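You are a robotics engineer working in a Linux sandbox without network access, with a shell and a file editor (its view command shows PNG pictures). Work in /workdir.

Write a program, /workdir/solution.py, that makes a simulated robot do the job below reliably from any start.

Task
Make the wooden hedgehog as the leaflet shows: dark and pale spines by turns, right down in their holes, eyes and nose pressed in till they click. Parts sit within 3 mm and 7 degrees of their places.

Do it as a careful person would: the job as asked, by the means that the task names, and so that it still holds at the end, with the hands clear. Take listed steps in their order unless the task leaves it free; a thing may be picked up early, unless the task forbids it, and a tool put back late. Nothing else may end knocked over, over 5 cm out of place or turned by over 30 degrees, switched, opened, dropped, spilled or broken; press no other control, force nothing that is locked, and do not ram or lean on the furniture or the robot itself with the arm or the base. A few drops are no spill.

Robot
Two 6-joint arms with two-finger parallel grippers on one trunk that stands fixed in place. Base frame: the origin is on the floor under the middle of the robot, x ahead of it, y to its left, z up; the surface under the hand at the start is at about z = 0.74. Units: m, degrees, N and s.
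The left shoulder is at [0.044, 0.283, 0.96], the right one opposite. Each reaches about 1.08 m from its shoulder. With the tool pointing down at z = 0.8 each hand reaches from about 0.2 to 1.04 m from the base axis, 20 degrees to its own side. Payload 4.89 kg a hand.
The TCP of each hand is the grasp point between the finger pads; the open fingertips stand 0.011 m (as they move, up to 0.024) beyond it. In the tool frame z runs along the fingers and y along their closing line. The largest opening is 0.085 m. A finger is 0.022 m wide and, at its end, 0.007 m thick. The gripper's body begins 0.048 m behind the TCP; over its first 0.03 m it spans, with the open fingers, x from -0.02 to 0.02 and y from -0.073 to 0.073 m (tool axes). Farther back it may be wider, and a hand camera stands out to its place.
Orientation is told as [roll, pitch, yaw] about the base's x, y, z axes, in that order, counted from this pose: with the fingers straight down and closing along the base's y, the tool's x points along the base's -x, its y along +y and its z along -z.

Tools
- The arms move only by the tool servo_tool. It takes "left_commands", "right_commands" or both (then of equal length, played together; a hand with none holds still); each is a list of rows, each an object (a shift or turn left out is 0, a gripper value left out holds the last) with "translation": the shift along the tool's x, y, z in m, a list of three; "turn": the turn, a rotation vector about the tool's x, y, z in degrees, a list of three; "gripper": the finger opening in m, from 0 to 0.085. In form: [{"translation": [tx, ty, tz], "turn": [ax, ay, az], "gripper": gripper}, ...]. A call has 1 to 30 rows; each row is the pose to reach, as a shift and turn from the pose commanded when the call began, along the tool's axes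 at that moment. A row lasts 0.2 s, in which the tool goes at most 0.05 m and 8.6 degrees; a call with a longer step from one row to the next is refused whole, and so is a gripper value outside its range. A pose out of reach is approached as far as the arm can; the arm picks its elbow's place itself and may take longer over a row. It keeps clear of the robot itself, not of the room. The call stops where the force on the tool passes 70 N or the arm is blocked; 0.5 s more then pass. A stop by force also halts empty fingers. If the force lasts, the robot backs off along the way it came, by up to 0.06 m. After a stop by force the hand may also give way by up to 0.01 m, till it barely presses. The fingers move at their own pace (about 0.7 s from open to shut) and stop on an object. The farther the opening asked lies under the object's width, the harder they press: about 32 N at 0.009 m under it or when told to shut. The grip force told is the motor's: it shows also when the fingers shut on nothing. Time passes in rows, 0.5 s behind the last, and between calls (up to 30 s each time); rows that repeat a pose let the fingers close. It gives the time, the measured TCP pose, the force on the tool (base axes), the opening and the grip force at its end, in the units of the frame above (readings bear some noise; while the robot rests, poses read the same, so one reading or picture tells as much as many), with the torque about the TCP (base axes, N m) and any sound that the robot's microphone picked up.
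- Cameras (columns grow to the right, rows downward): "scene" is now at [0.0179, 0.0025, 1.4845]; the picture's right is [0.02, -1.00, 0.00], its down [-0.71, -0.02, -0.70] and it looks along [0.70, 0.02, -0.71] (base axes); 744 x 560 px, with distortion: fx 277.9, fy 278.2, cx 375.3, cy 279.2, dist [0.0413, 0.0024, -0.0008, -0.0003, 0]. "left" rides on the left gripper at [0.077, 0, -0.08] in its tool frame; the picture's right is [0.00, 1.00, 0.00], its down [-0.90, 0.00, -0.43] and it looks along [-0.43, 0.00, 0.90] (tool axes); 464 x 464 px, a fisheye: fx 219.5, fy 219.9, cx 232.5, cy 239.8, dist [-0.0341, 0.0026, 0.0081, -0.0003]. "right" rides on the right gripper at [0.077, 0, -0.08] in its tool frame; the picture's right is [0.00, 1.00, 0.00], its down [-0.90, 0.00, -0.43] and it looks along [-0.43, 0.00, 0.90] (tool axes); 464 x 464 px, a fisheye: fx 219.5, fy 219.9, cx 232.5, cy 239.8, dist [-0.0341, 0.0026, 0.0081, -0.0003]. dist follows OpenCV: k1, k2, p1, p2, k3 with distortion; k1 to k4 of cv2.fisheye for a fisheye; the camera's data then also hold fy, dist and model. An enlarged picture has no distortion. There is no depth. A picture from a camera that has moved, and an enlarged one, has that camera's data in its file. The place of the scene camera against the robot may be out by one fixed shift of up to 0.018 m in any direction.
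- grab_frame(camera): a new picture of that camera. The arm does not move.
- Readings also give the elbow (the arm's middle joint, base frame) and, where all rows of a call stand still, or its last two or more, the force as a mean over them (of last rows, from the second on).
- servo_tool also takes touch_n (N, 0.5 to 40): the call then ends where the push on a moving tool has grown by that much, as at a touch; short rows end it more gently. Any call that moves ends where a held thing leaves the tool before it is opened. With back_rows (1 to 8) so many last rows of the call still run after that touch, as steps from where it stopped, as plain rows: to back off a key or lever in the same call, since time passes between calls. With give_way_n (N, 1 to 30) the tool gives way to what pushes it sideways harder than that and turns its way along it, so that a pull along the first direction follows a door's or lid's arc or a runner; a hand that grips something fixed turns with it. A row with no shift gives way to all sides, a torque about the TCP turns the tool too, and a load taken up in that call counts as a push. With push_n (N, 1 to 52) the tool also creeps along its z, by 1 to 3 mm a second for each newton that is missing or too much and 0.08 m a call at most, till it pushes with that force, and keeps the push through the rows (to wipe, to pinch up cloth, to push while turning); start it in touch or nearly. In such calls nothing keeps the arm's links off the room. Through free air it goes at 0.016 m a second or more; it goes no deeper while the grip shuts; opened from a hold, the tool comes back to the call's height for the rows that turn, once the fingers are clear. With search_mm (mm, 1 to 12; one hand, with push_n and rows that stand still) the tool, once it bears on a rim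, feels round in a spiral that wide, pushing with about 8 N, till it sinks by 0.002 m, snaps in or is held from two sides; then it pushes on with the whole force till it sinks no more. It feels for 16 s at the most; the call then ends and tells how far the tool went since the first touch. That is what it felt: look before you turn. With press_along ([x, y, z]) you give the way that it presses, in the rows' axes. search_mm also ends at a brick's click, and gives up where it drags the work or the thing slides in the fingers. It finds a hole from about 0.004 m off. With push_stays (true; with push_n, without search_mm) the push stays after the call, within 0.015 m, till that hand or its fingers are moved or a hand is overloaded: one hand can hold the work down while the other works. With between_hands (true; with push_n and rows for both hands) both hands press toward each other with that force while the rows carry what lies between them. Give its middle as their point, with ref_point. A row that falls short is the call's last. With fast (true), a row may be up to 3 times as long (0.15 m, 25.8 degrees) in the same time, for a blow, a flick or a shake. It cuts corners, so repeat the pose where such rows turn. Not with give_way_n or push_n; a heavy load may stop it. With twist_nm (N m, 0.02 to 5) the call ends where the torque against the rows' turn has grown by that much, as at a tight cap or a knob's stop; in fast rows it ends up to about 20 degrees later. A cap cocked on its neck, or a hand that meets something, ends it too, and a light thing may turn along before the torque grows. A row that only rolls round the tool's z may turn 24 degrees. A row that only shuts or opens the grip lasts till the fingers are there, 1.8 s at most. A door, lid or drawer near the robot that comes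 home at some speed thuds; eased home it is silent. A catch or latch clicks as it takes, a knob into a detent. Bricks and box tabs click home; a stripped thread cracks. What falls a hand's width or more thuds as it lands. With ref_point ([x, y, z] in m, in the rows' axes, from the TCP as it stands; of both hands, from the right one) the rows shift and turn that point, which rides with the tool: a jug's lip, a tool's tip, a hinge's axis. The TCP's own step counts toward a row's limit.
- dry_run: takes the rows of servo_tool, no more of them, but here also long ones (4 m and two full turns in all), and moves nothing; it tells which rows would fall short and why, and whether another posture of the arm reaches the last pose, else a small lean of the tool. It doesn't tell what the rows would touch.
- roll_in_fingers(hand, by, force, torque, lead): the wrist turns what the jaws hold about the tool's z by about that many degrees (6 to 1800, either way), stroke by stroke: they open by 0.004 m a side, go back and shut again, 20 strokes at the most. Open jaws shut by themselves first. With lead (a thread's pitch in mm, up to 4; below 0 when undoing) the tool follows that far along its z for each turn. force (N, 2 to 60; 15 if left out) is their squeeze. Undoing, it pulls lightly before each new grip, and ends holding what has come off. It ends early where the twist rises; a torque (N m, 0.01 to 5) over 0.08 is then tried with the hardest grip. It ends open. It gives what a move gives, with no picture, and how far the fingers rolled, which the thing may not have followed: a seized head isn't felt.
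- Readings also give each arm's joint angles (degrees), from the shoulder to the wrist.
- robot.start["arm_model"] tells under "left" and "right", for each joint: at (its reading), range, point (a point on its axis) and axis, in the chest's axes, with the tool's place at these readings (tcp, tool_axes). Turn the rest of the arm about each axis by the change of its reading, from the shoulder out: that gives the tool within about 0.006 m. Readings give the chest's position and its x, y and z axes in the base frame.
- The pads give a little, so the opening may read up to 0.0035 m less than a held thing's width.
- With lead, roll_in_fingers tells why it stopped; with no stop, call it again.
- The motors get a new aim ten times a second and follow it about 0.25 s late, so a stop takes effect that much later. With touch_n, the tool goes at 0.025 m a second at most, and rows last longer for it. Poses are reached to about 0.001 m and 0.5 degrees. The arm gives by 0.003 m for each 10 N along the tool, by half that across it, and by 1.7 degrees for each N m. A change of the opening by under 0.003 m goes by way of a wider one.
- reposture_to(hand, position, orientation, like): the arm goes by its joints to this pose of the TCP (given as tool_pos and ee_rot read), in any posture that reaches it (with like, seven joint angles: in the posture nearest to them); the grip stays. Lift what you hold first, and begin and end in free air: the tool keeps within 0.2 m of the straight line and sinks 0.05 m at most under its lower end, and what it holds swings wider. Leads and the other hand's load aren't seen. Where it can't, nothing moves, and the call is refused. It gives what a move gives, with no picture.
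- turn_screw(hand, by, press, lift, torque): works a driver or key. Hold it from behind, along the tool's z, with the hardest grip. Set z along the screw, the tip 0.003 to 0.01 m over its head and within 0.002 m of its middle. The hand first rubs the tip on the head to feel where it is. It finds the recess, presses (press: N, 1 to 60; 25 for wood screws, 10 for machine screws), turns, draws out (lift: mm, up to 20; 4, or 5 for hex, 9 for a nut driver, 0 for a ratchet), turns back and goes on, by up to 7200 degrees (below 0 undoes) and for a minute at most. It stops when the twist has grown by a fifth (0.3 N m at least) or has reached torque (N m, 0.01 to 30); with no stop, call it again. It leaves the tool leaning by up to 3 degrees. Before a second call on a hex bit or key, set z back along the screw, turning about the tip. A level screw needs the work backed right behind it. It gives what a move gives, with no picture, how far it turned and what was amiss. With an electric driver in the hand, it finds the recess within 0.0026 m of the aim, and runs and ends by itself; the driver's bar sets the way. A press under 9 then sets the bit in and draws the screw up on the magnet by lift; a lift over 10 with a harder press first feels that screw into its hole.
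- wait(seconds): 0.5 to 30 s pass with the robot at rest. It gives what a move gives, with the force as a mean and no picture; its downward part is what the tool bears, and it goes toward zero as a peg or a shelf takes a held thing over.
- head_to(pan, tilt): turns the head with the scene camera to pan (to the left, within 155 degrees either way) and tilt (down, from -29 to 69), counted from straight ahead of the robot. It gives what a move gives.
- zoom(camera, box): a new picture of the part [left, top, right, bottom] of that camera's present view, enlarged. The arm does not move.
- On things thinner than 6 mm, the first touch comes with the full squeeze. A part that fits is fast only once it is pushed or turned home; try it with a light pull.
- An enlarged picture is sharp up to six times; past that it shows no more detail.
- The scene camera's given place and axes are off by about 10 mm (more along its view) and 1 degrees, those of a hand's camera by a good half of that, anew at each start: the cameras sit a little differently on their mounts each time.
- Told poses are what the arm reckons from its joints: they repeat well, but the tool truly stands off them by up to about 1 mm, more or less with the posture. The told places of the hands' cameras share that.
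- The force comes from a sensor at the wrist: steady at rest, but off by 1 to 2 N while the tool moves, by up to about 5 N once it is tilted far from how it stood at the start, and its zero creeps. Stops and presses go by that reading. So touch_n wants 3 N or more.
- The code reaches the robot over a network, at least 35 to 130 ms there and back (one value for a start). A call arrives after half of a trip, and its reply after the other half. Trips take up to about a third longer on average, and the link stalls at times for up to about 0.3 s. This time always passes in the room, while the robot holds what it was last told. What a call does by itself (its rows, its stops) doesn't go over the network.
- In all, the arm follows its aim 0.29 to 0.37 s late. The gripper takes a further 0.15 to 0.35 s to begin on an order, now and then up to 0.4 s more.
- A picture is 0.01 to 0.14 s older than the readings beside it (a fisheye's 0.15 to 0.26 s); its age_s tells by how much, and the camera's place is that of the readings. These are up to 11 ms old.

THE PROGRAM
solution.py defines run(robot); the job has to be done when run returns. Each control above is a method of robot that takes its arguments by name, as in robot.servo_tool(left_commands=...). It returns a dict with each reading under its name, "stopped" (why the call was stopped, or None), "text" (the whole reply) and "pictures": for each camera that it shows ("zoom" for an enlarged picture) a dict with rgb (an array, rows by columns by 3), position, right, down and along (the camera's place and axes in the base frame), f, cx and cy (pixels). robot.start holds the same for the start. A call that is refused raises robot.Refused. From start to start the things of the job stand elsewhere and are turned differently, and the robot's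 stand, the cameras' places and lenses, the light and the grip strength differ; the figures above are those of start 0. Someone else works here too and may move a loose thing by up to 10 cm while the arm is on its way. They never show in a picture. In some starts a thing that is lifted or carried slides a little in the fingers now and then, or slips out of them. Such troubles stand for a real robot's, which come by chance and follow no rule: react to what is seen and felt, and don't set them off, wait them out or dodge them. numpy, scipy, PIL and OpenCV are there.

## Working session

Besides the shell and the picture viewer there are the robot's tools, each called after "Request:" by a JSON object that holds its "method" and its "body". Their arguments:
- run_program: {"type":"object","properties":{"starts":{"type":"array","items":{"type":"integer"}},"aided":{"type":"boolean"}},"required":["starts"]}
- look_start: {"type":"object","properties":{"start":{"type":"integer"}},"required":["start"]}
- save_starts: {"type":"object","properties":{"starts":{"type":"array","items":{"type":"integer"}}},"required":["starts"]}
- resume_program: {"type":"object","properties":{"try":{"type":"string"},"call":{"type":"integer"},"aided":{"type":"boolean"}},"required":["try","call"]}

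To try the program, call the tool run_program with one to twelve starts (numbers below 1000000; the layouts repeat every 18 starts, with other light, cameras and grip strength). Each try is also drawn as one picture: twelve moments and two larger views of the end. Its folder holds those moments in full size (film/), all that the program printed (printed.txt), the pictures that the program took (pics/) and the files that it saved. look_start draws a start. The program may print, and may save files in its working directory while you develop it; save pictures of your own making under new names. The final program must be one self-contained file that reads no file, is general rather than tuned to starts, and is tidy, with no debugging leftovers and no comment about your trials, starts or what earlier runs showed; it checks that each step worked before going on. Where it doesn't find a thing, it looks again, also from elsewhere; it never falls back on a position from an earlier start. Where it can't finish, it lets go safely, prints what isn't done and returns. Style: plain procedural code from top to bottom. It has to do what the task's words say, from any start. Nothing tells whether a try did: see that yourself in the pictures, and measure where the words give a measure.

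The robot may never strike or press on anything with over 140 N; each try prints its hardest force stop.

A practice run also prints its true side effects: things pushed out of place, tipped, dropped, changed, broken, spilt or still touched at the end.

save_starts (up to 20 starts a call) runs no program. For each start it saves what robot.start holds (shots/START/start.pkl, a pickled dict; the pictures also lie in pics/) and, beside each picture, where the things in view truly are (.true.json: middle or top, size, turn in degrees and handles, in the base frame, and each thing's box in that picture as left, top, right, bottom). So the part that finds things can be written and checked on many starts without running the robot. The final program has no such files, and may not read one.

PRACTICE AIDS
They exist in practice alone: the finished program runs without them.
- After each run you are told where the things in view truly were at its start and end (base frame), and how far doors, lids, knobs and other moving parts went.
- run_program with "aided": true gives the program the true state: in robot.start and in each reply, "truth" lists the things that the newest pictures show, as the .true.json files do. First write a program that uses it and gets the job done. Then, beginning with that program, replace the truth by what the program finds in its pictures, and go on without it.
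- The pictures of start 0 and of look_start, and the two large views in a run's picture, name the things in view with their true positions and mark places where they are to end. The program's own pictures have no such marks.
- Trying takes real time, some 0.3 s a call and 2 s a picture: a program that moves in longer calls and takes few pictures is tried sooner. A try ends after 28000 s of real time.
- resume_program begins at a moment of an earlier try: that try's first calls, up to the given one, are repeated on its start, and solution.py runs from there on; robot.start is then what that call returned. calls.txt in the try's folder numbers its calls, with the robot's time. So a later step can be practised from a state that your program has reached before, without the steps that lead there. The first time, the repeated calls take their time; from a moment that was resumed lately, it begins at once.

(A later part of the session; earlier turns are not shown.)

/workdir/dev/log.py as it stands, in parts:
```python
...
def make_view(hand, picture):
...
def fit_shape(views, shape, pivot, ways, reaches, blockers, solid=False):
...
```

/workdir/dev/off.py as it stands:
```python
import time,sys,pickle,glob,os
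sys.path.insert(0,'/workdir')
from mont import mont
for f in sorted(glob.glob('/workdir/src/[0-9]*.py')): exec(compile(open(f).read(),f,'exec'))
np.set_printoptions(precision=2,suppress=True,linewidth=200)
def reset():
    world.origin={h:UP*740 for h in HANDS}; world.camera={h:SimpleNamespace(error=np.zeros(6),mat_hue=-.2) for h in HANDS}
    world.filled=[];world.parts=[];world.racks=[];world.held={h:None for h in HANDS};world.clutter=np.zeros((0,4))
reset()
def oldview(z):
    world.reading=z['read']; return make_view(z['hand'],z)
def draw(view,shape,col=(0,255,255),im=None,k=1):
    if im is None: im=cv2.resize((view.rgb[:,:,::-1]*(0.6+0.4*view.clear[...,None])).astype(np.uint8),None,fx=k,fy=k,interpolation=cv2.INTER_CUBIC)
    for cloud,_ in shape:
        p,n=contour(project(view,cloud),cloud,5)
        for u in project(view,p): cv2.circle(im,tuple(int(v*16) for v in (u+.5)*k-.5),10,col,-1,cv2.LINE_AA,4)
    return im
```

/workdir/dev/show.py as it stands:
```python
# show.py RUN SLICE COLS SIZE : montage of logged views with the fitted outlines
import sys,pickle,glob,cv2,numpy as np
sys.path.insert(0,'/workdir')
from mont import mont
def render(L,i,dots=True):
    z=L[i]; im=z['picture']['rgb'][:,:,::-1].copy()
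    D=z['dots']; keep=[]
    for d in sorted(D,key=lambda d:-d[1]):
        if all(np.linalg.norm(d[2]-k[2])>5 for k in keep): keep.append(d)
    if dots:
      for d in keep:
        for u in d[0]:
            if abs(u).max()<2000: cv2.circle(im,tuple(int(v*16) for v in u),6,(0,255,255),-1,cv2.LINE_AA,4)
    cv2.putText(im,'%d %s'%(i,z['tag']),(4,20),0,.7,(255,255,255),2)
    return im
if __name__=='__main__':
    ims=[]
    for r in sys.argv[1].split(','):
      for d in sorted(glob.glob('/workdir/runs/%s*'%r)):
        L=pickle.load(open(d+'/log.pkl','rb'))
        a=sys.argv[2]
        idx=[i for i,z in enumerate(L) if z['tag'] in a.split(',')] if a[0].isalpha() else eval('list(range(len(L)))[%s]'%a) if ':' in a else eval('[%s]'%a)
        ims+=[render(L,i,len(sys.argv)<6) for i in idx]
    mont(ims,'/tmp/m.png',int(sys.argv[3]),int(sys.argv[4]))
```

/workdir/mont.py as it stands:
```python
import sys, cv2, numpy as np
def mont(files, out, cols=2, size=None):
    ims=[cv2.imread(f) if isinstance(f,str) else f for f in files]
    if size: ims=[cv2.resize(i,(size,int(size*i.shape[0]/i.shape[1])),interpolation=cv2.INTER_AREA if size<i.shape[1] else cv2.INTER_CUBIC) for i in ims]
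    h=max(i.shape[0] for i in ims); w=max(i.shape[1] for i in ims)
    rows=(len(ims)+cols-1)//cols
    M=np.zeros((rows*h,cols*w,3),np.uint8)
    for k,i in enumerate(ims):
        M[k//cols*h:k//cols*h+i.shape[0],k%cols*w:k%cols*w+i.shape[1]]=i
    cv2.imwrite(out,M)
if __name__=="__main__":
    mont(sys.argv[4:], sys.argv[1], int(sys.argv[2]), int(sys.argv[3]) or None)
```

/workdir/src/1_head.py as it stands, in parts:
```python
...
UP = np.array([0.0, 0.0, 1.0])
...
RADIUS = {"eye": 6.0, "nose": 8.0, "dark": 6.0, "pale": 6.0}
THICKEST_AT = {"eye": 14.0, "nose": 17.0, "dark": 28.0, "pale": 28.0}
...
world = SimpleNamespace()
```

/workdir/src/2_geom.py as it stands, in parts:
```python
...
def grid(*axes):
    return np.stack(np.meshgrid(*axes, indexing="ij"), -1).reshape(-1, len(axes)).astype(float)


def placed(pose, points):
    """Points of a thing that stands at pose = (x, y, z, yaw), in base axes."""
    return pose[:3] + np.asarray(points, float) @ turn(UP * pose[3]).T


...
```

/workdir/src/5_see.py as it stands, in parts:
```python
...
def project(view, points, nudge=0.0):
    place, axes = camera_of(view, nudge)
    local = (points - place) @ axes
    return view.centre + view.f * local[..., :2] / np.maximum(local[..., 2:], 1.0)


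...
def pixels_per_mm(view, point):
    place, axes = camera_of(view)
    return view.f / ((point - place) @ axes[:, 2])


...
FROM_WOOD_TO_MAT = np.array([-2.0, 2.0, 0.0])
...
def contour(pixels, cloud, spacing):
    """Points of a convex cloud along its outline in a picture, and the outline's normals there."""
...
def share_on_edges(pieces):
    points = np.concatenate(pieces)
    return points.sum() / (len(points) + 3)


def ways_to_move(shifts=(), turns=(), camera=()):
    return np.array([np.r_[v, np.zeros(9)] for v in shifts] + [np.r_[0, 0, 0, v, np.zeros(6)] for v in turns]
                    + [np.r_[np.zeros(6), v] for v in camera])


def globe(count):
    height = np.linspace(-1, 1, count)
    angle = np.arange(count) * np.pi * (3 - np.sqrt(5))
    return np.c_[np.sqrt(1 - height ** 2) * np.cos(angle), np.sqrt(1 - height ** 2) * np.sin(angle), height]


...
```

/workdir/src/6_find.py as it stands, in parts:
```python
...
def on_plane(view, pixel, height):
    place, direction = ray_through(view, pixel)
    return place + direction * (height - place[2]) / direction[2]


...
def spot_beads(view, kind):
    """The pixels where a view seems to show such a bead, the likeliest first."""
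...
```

```bash
cd /workdir && grep -v " move \|search_on_mat" runs/010_start10/printed.txt | cut -c1-170 | head -42; python3 dev/show.py 010_start10 0:24 6 320
```

```text
   7   fit_body (v1) -> ([728.8 -22.8 -0.1 260.4],0.99) [716.0 -21.0 30.0 -100.0 0.0]
   7  find_body left -> True
   7  >calibrate left
  10   fit_body (v2) -> ([727.9 -27.3 1.0 260.5],0.98) [716.0 -21.0 30.0 -100.0 0.0]
  13   fit_body (v3) -> ([723.0 -10.6 0.2 260.3],0.98) [716.0 -21.0 30.0 -100.0 0.0]
  17   fit_body (v4) -> ([726.2 -26.0 -2.5 260.5],0.98) [716.0 -21.0 30.0 -100.0 0.0]
  21   fit_body (v5) -> ([711.4 -33.0 0.8 260.4],0.93) [716.0 -21.0 30.0 -100.0 0.0]
  21   fit_body (v2,v3,v4,v5) -> ([715.3 -20.7 -0.2 259.8],0.98) [716.0 -21.0 30.0 -100.0 0.0]
  21  calibrate -> True
  26  >find_rack left v6
  28  find_rack -> True
  34   fit_body (v8) -> ([715.6 -16.6 10.8 259.7],0.99) [716.0 -21.0 30.0 -100.0 0.0]
  34  find_body right -> True
  34  >calibrate right
  36   fit_body (v9) -> ([714.2 -17.6 11.0 259.6],0.97) [716.0 -21.0 30.0 -100.0 0.0]
  40   fit_body (v10) -> ([719.4 -15.9 11.3 259.7],0.98) [716.0 -21.0 30.0 -100.0 0.0]
  44   fit_body (v11) -> ([716.4 -16.4 11.3 259.7],0.99) [716.0 -21.0 30.0 -100.0 0.0]
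  48   fit_body (v12) -> ([713.5 -23.7 11.0 259.7],0.99) [716.0 -21.0 30.0 -100.0 0.0]
  48   fit_body (v9,v10,v11,v12) -> ([717.2 -20.3 1.4 260.2],0.99) [716.0 -21.0 30.0 -100.0 0.0]
  48  calibrate -> True
  52  >find_rack right v13
  55  find_rack -> True
  55  >inspect_bead right nose [624.1 -149.5 14.0]
  59   fit_part (v15,v16) nose[624.4 -148.2 15.8][0.0 0.0] -> (nose[624.7 -148.4 15.6][0.0 0.0],0.56,0.73) ERR [1.7 -0.4 -0.9] tilt 0/0
  59  inspect_bead -> nose[624.7 -148.4 17.0][0.0 0.0]
  59  >inspect_bead right eye [629.7 182.8 14.0]
  64   fit_part (v17,v18) eye[630.3 182.8 15.5][0.0 0.0] -> (eye[630.9 182.6 13.2][0.0 0.0],0.78,0.65) ERR [1.9 -0.4 -0.8] tilt 0/0
  64  inspect_bead -> eye[630.9 182.6 14.0][0.0 0.0]
  64  >inspect_bead right eye [678.6 128.0 14.0]
  69   fit_part (v19,v20) eye[700.4 120.3 5.7][0.0 0.0] -> (eye[700.5 119.6 2.0][0.0 0.0],0.41,0.74) ERR [0.5 -3.4 -7.0] tilt 0/79
  69  inspect_bead -> None
  69  >inspect_bead right eye [998.6 -116.0 14.0]
  74   fit_part (v21,v22) eye[951.1 -128.2 36.4][0.0 0.0] -> (eye[950.3 -128.7 33.7][0.0 0.0],0.59,0.28) ERR [250.3 -251.7 24.7] tilt 0/79
  74  inspect_bead -> None
  74  >inspect_bead right eye [836.4 128.4 14.0]
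  81   fit_part (v23,v24) eye[843.5 135.3 5.5][0.0 0.0] -> (eye[843.9 137.0 6.6][0.0 0.0],0.38,0.43) ERR [143.9 14.0 -2.4] tilt 0/79
  81  inspect_bead -> None
  81  >inspect_bead left eye [675.3 -149.3 14.0]
  90  inspect_bead -> None
  90  >inspect_bead left eye [834.2 -149.9 14.0]
  96   fit_part (v26,v27) eye[841.3 -155.3 4.6][0.0 0.0] -> (eye[840.1 -156.2 3.8][0.0 0.0],0.07,0.42) ERR [140.1 -279.2 -5.2] tilt 0/79
  96  inspect_bead -> None
```

View /tmp/m.png

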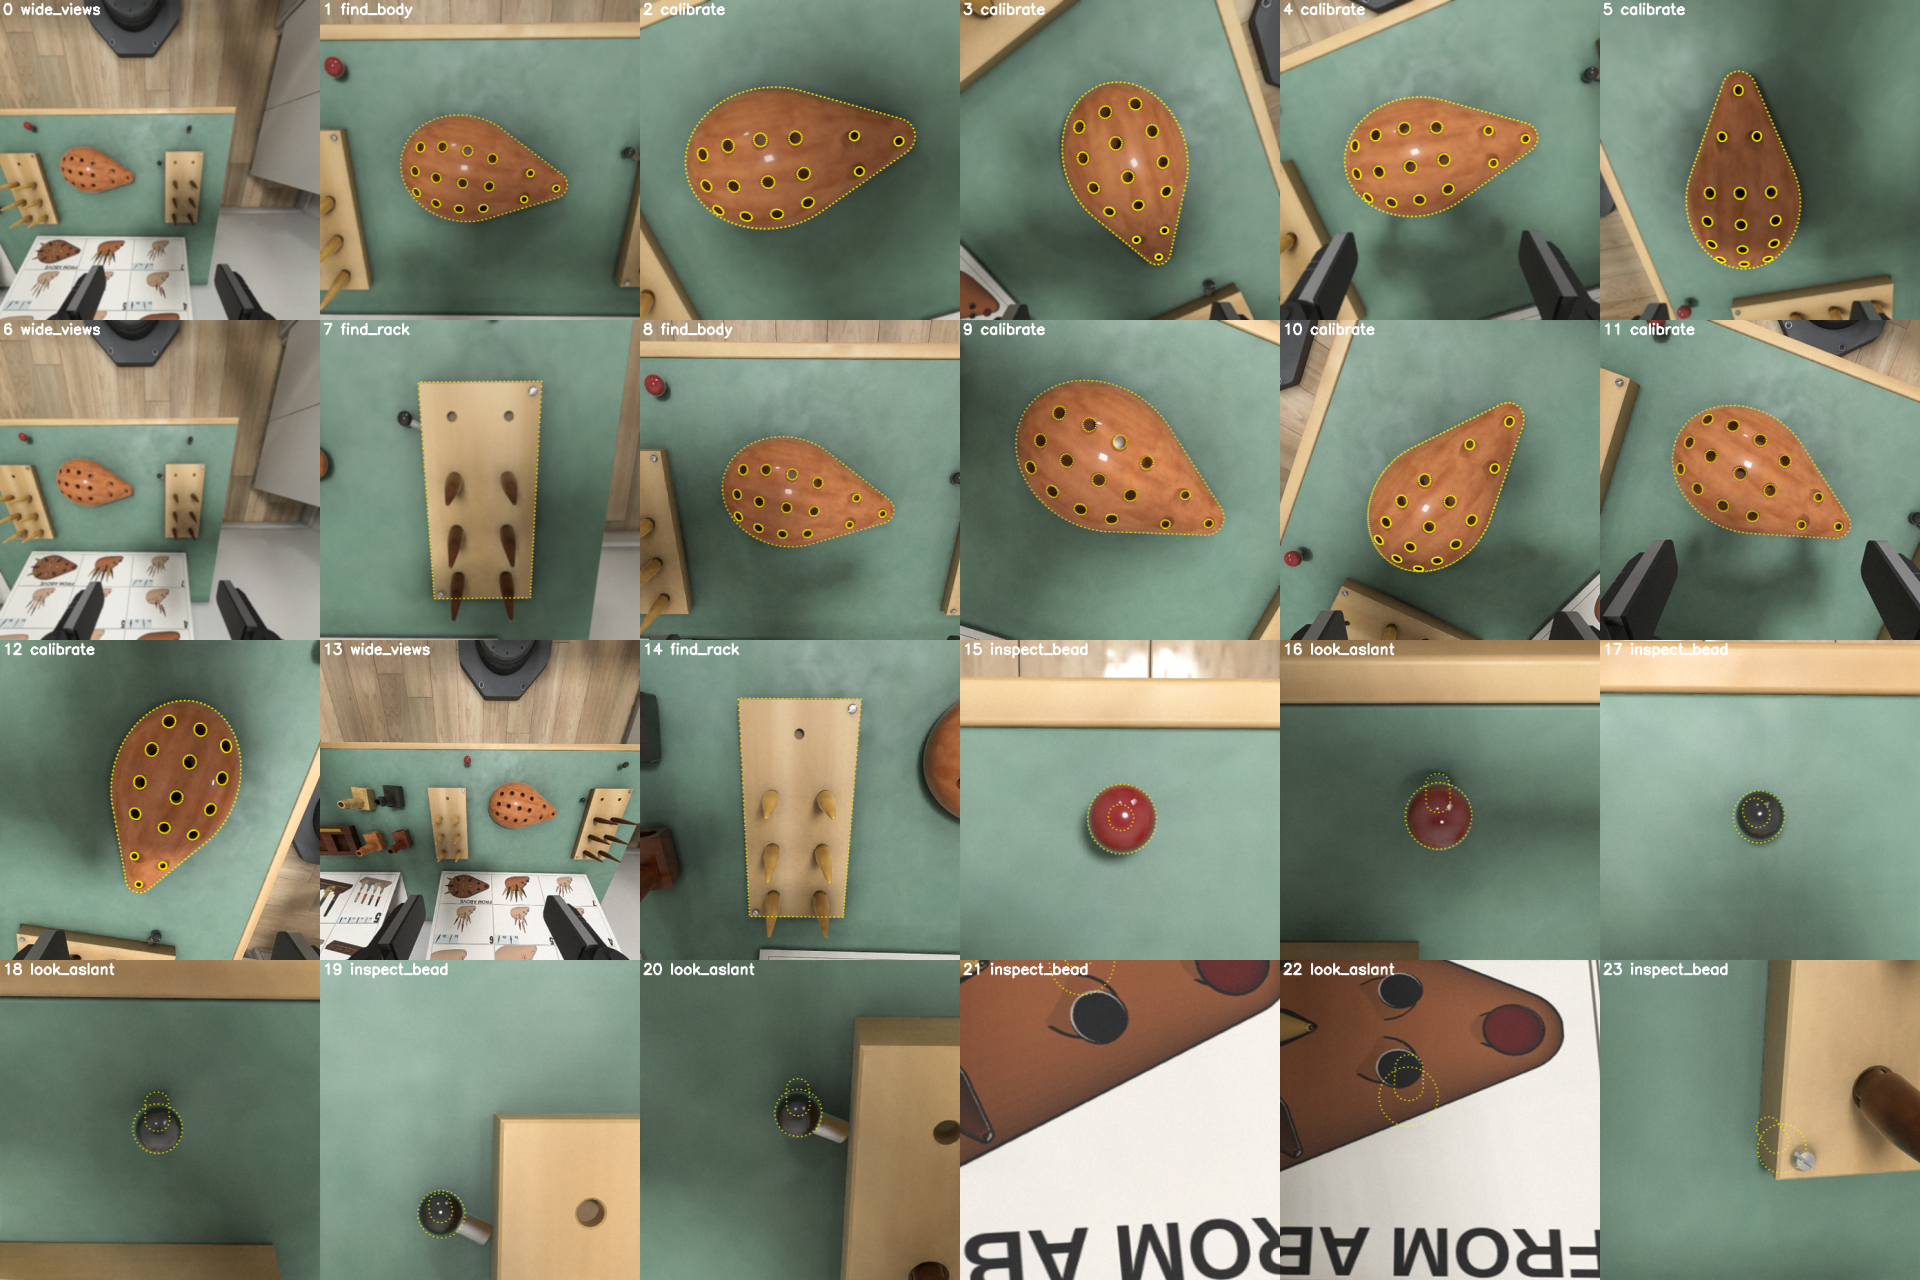

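```bash
cd /workdir && cat >> dev/off.py <<'E'
_cache={}
def runlog(run):
    if run not in _cache:
        if len(_cache)>3: _cache.clear()
        _cache[run]=pickle.load(open(sorted(glob.glob('/workdir/runs/%s*/log.pkl'%run))[0],'rb'))
    return _cache[run]
def view(run,i):
    import copy
    z=runlog(run)[i]; world.__dict__.update(copy.deepcopy(z['state']))
    v=make_view(z['hand'],z['picture']); v.id=i; v.truth=z['truth']; return v
def tr(v,name):
    return [np.r_[np.array(t['centre'])*1000-[0,0,740],t.get('yaw',0),t.get('tilt',0)] for t in v.truth or [] if name in t['name']]
def crop(v,p,r,shape=(),size=300):
    c=project(v,p); h=r*pixels_per_mm(v,p); k=size/2/h
    M=np.array([[k,0,size/2-k*c[0]],[0,k,size/2-k*c[1]]])
    im=cv2.warpAffine(v.rgb[:,:,::-1].astype(np.uint8),M,(size,size),flags=cv2.INTER_CUBIC)
    for cloud,_ in shape:
        q,n=contour(project(v,cloud),cloud,5)
        for u in project(v,q): cv2.circle(im,tuple(int(x*16) for x in M@np.r_[u,1]),8,(0,255,255),-1,cv2.LINE_AA,4)
    return im
E
cat > /tmp/t2.py <<'E'
exec(open('dev/off.py').read())
ims=[]
for run,idx in (('010_start10',(15,16,17,18,19,20,33,34)),('010_start5',(15,16,27,28,29,30))):
  for i in idx:
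    v=view(run,i); kind='nose' if i<17 else 'eye'
    p=on_plane(v,spot_beads(v,kind)[0],6 if i in(19,20,33,34) else THICKEST_AT[kind]); s=pixels_per_mm(v,p)
    best=[]
    for r in RADIUS[kind]-np.arange(0,1.1,.2):
        m,q=fit_shape([v],[(p+r*globe(1000),np.array([0,1.,0]))],p,ways_to_move(np.eye(3)[:2]),(2,1,.8),np.zeros((0,4)))
        best.append((share_on_edges(q),r,p+m[:3]))
    print(i,' '.join('%.2f'%b[0] for b in best))
    b=max(best,key=lambda b:b[0]); ims.append(crop(v,b[2],14,[(b[2]+b[1]*globe(1000),0)],260))
mont(ims,'/tmp/m.png',7)
# rack size
for run in ('010_start10','010_start5'):
  for i in (7,14):
    v=view(run,i); r=view(run,i+1) and world.racks[-1]; v=view(run,i)
    sp=[t for t in tr(v,'spine') if abs(t[1]-r[1])<50]
    out=[]
    for hx in (83,83.5,84,84.5,85):
      for hy in (40,40.5,41,42):
        c=grid((-1, 1), (-1, 1), (0, 1)) * [hx,hy,20]
        m,p=fit_shape([v],[(placed(r,c),FROM_WOOD_TO_MAT)],r[:3],ways_to_move(np.diag([2,2,2]),[UP*2]),(3,1,1),np.zeros((0,4)))
        out.append((round(share_on_edges(p),2),hx,hy,m[2].round(1)))
    print(r,np.mean(sp,0)[:2]-r[:2],np.array(sorted(out)[::-1][:5]).tolist())
E
python3 /tmp/t2.py
```

```text
15 0.50 0.95 0.86 0.64 0.58 0.47
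16 0.49 0.95 0.96 0.56 0.54 0.59
17 0.68 0.55 0.95 0.82 0.44 0.47
18 0.41 0.50 0.95 0.87 0.58 0.44
19 0.62 0.61 0.93 0.94 0.52 0.56
20 0.43 0.47 0.82 0.85 0.50 0.49
33 0.57 0.62 0.90 0.94 0.63 0.43
34 0.40 0.47 0.74 0.85 0.63 0.47
15 0.57 0.96 0.96 0.57 0.59 0.51
16 0.62 0.96 0.96 0.60 0.61 0.61
27 0.52 0.53 0.95 0.94 0.44 0.43
28 0.37 0.54 0.93 0.85 0.56 0.59
29 0.51 0.58 0.95 0.85 0.45 0.41
30 0.38 0.48 0.93 0.88 0.57 0.52
[757.25 174.48   0.    -0.23] [24.75  0.52] [[0.96, 85.0, 42.0, 0.7], [0.96, 84.5, 41.0, 4.3], [0.96, 84.0, 41.0, 5.1], [0.96, 83.5, 41.0, 6.0], [0.96, 83.5, 40.5, 7.3]]
[ 759.66 -195.29    0.      0.13] [22.34  0.29] [[0.96, 85.0, 42.0, -0.4], [0.96, 84.5, 41.0, 3.3], [0.96, 84.0, 41.0, 4.0], [0.96, 84.0, 40.5, 5.4], [0.96, 83.5, 41.0, 5.0]]
[808.63 223.92   0.     0.06] [23.37  1.08] [[0.97, 84.5, 41.0, 3.4], [0.96, 84.0, 41.0, 4.2], [0.96, 83.5, 41.0, 5.1], [0.96, 83.5, 40.5, 6.4], [0.96, 83.0, 41.0, 5.9]]
[ 808.37 -143.7     0.     -0.13] [23.63 -1.3 ] [[0.96, 85.0, 42.0, -0.5], [0.96, 84.5, 41.0, 3.2], [0.96, 84.0, 41.0, 4.1], [0.96, 83.5, 41.0, 5.1], [0.96, 83.5, 40.5, 6.5]]
```

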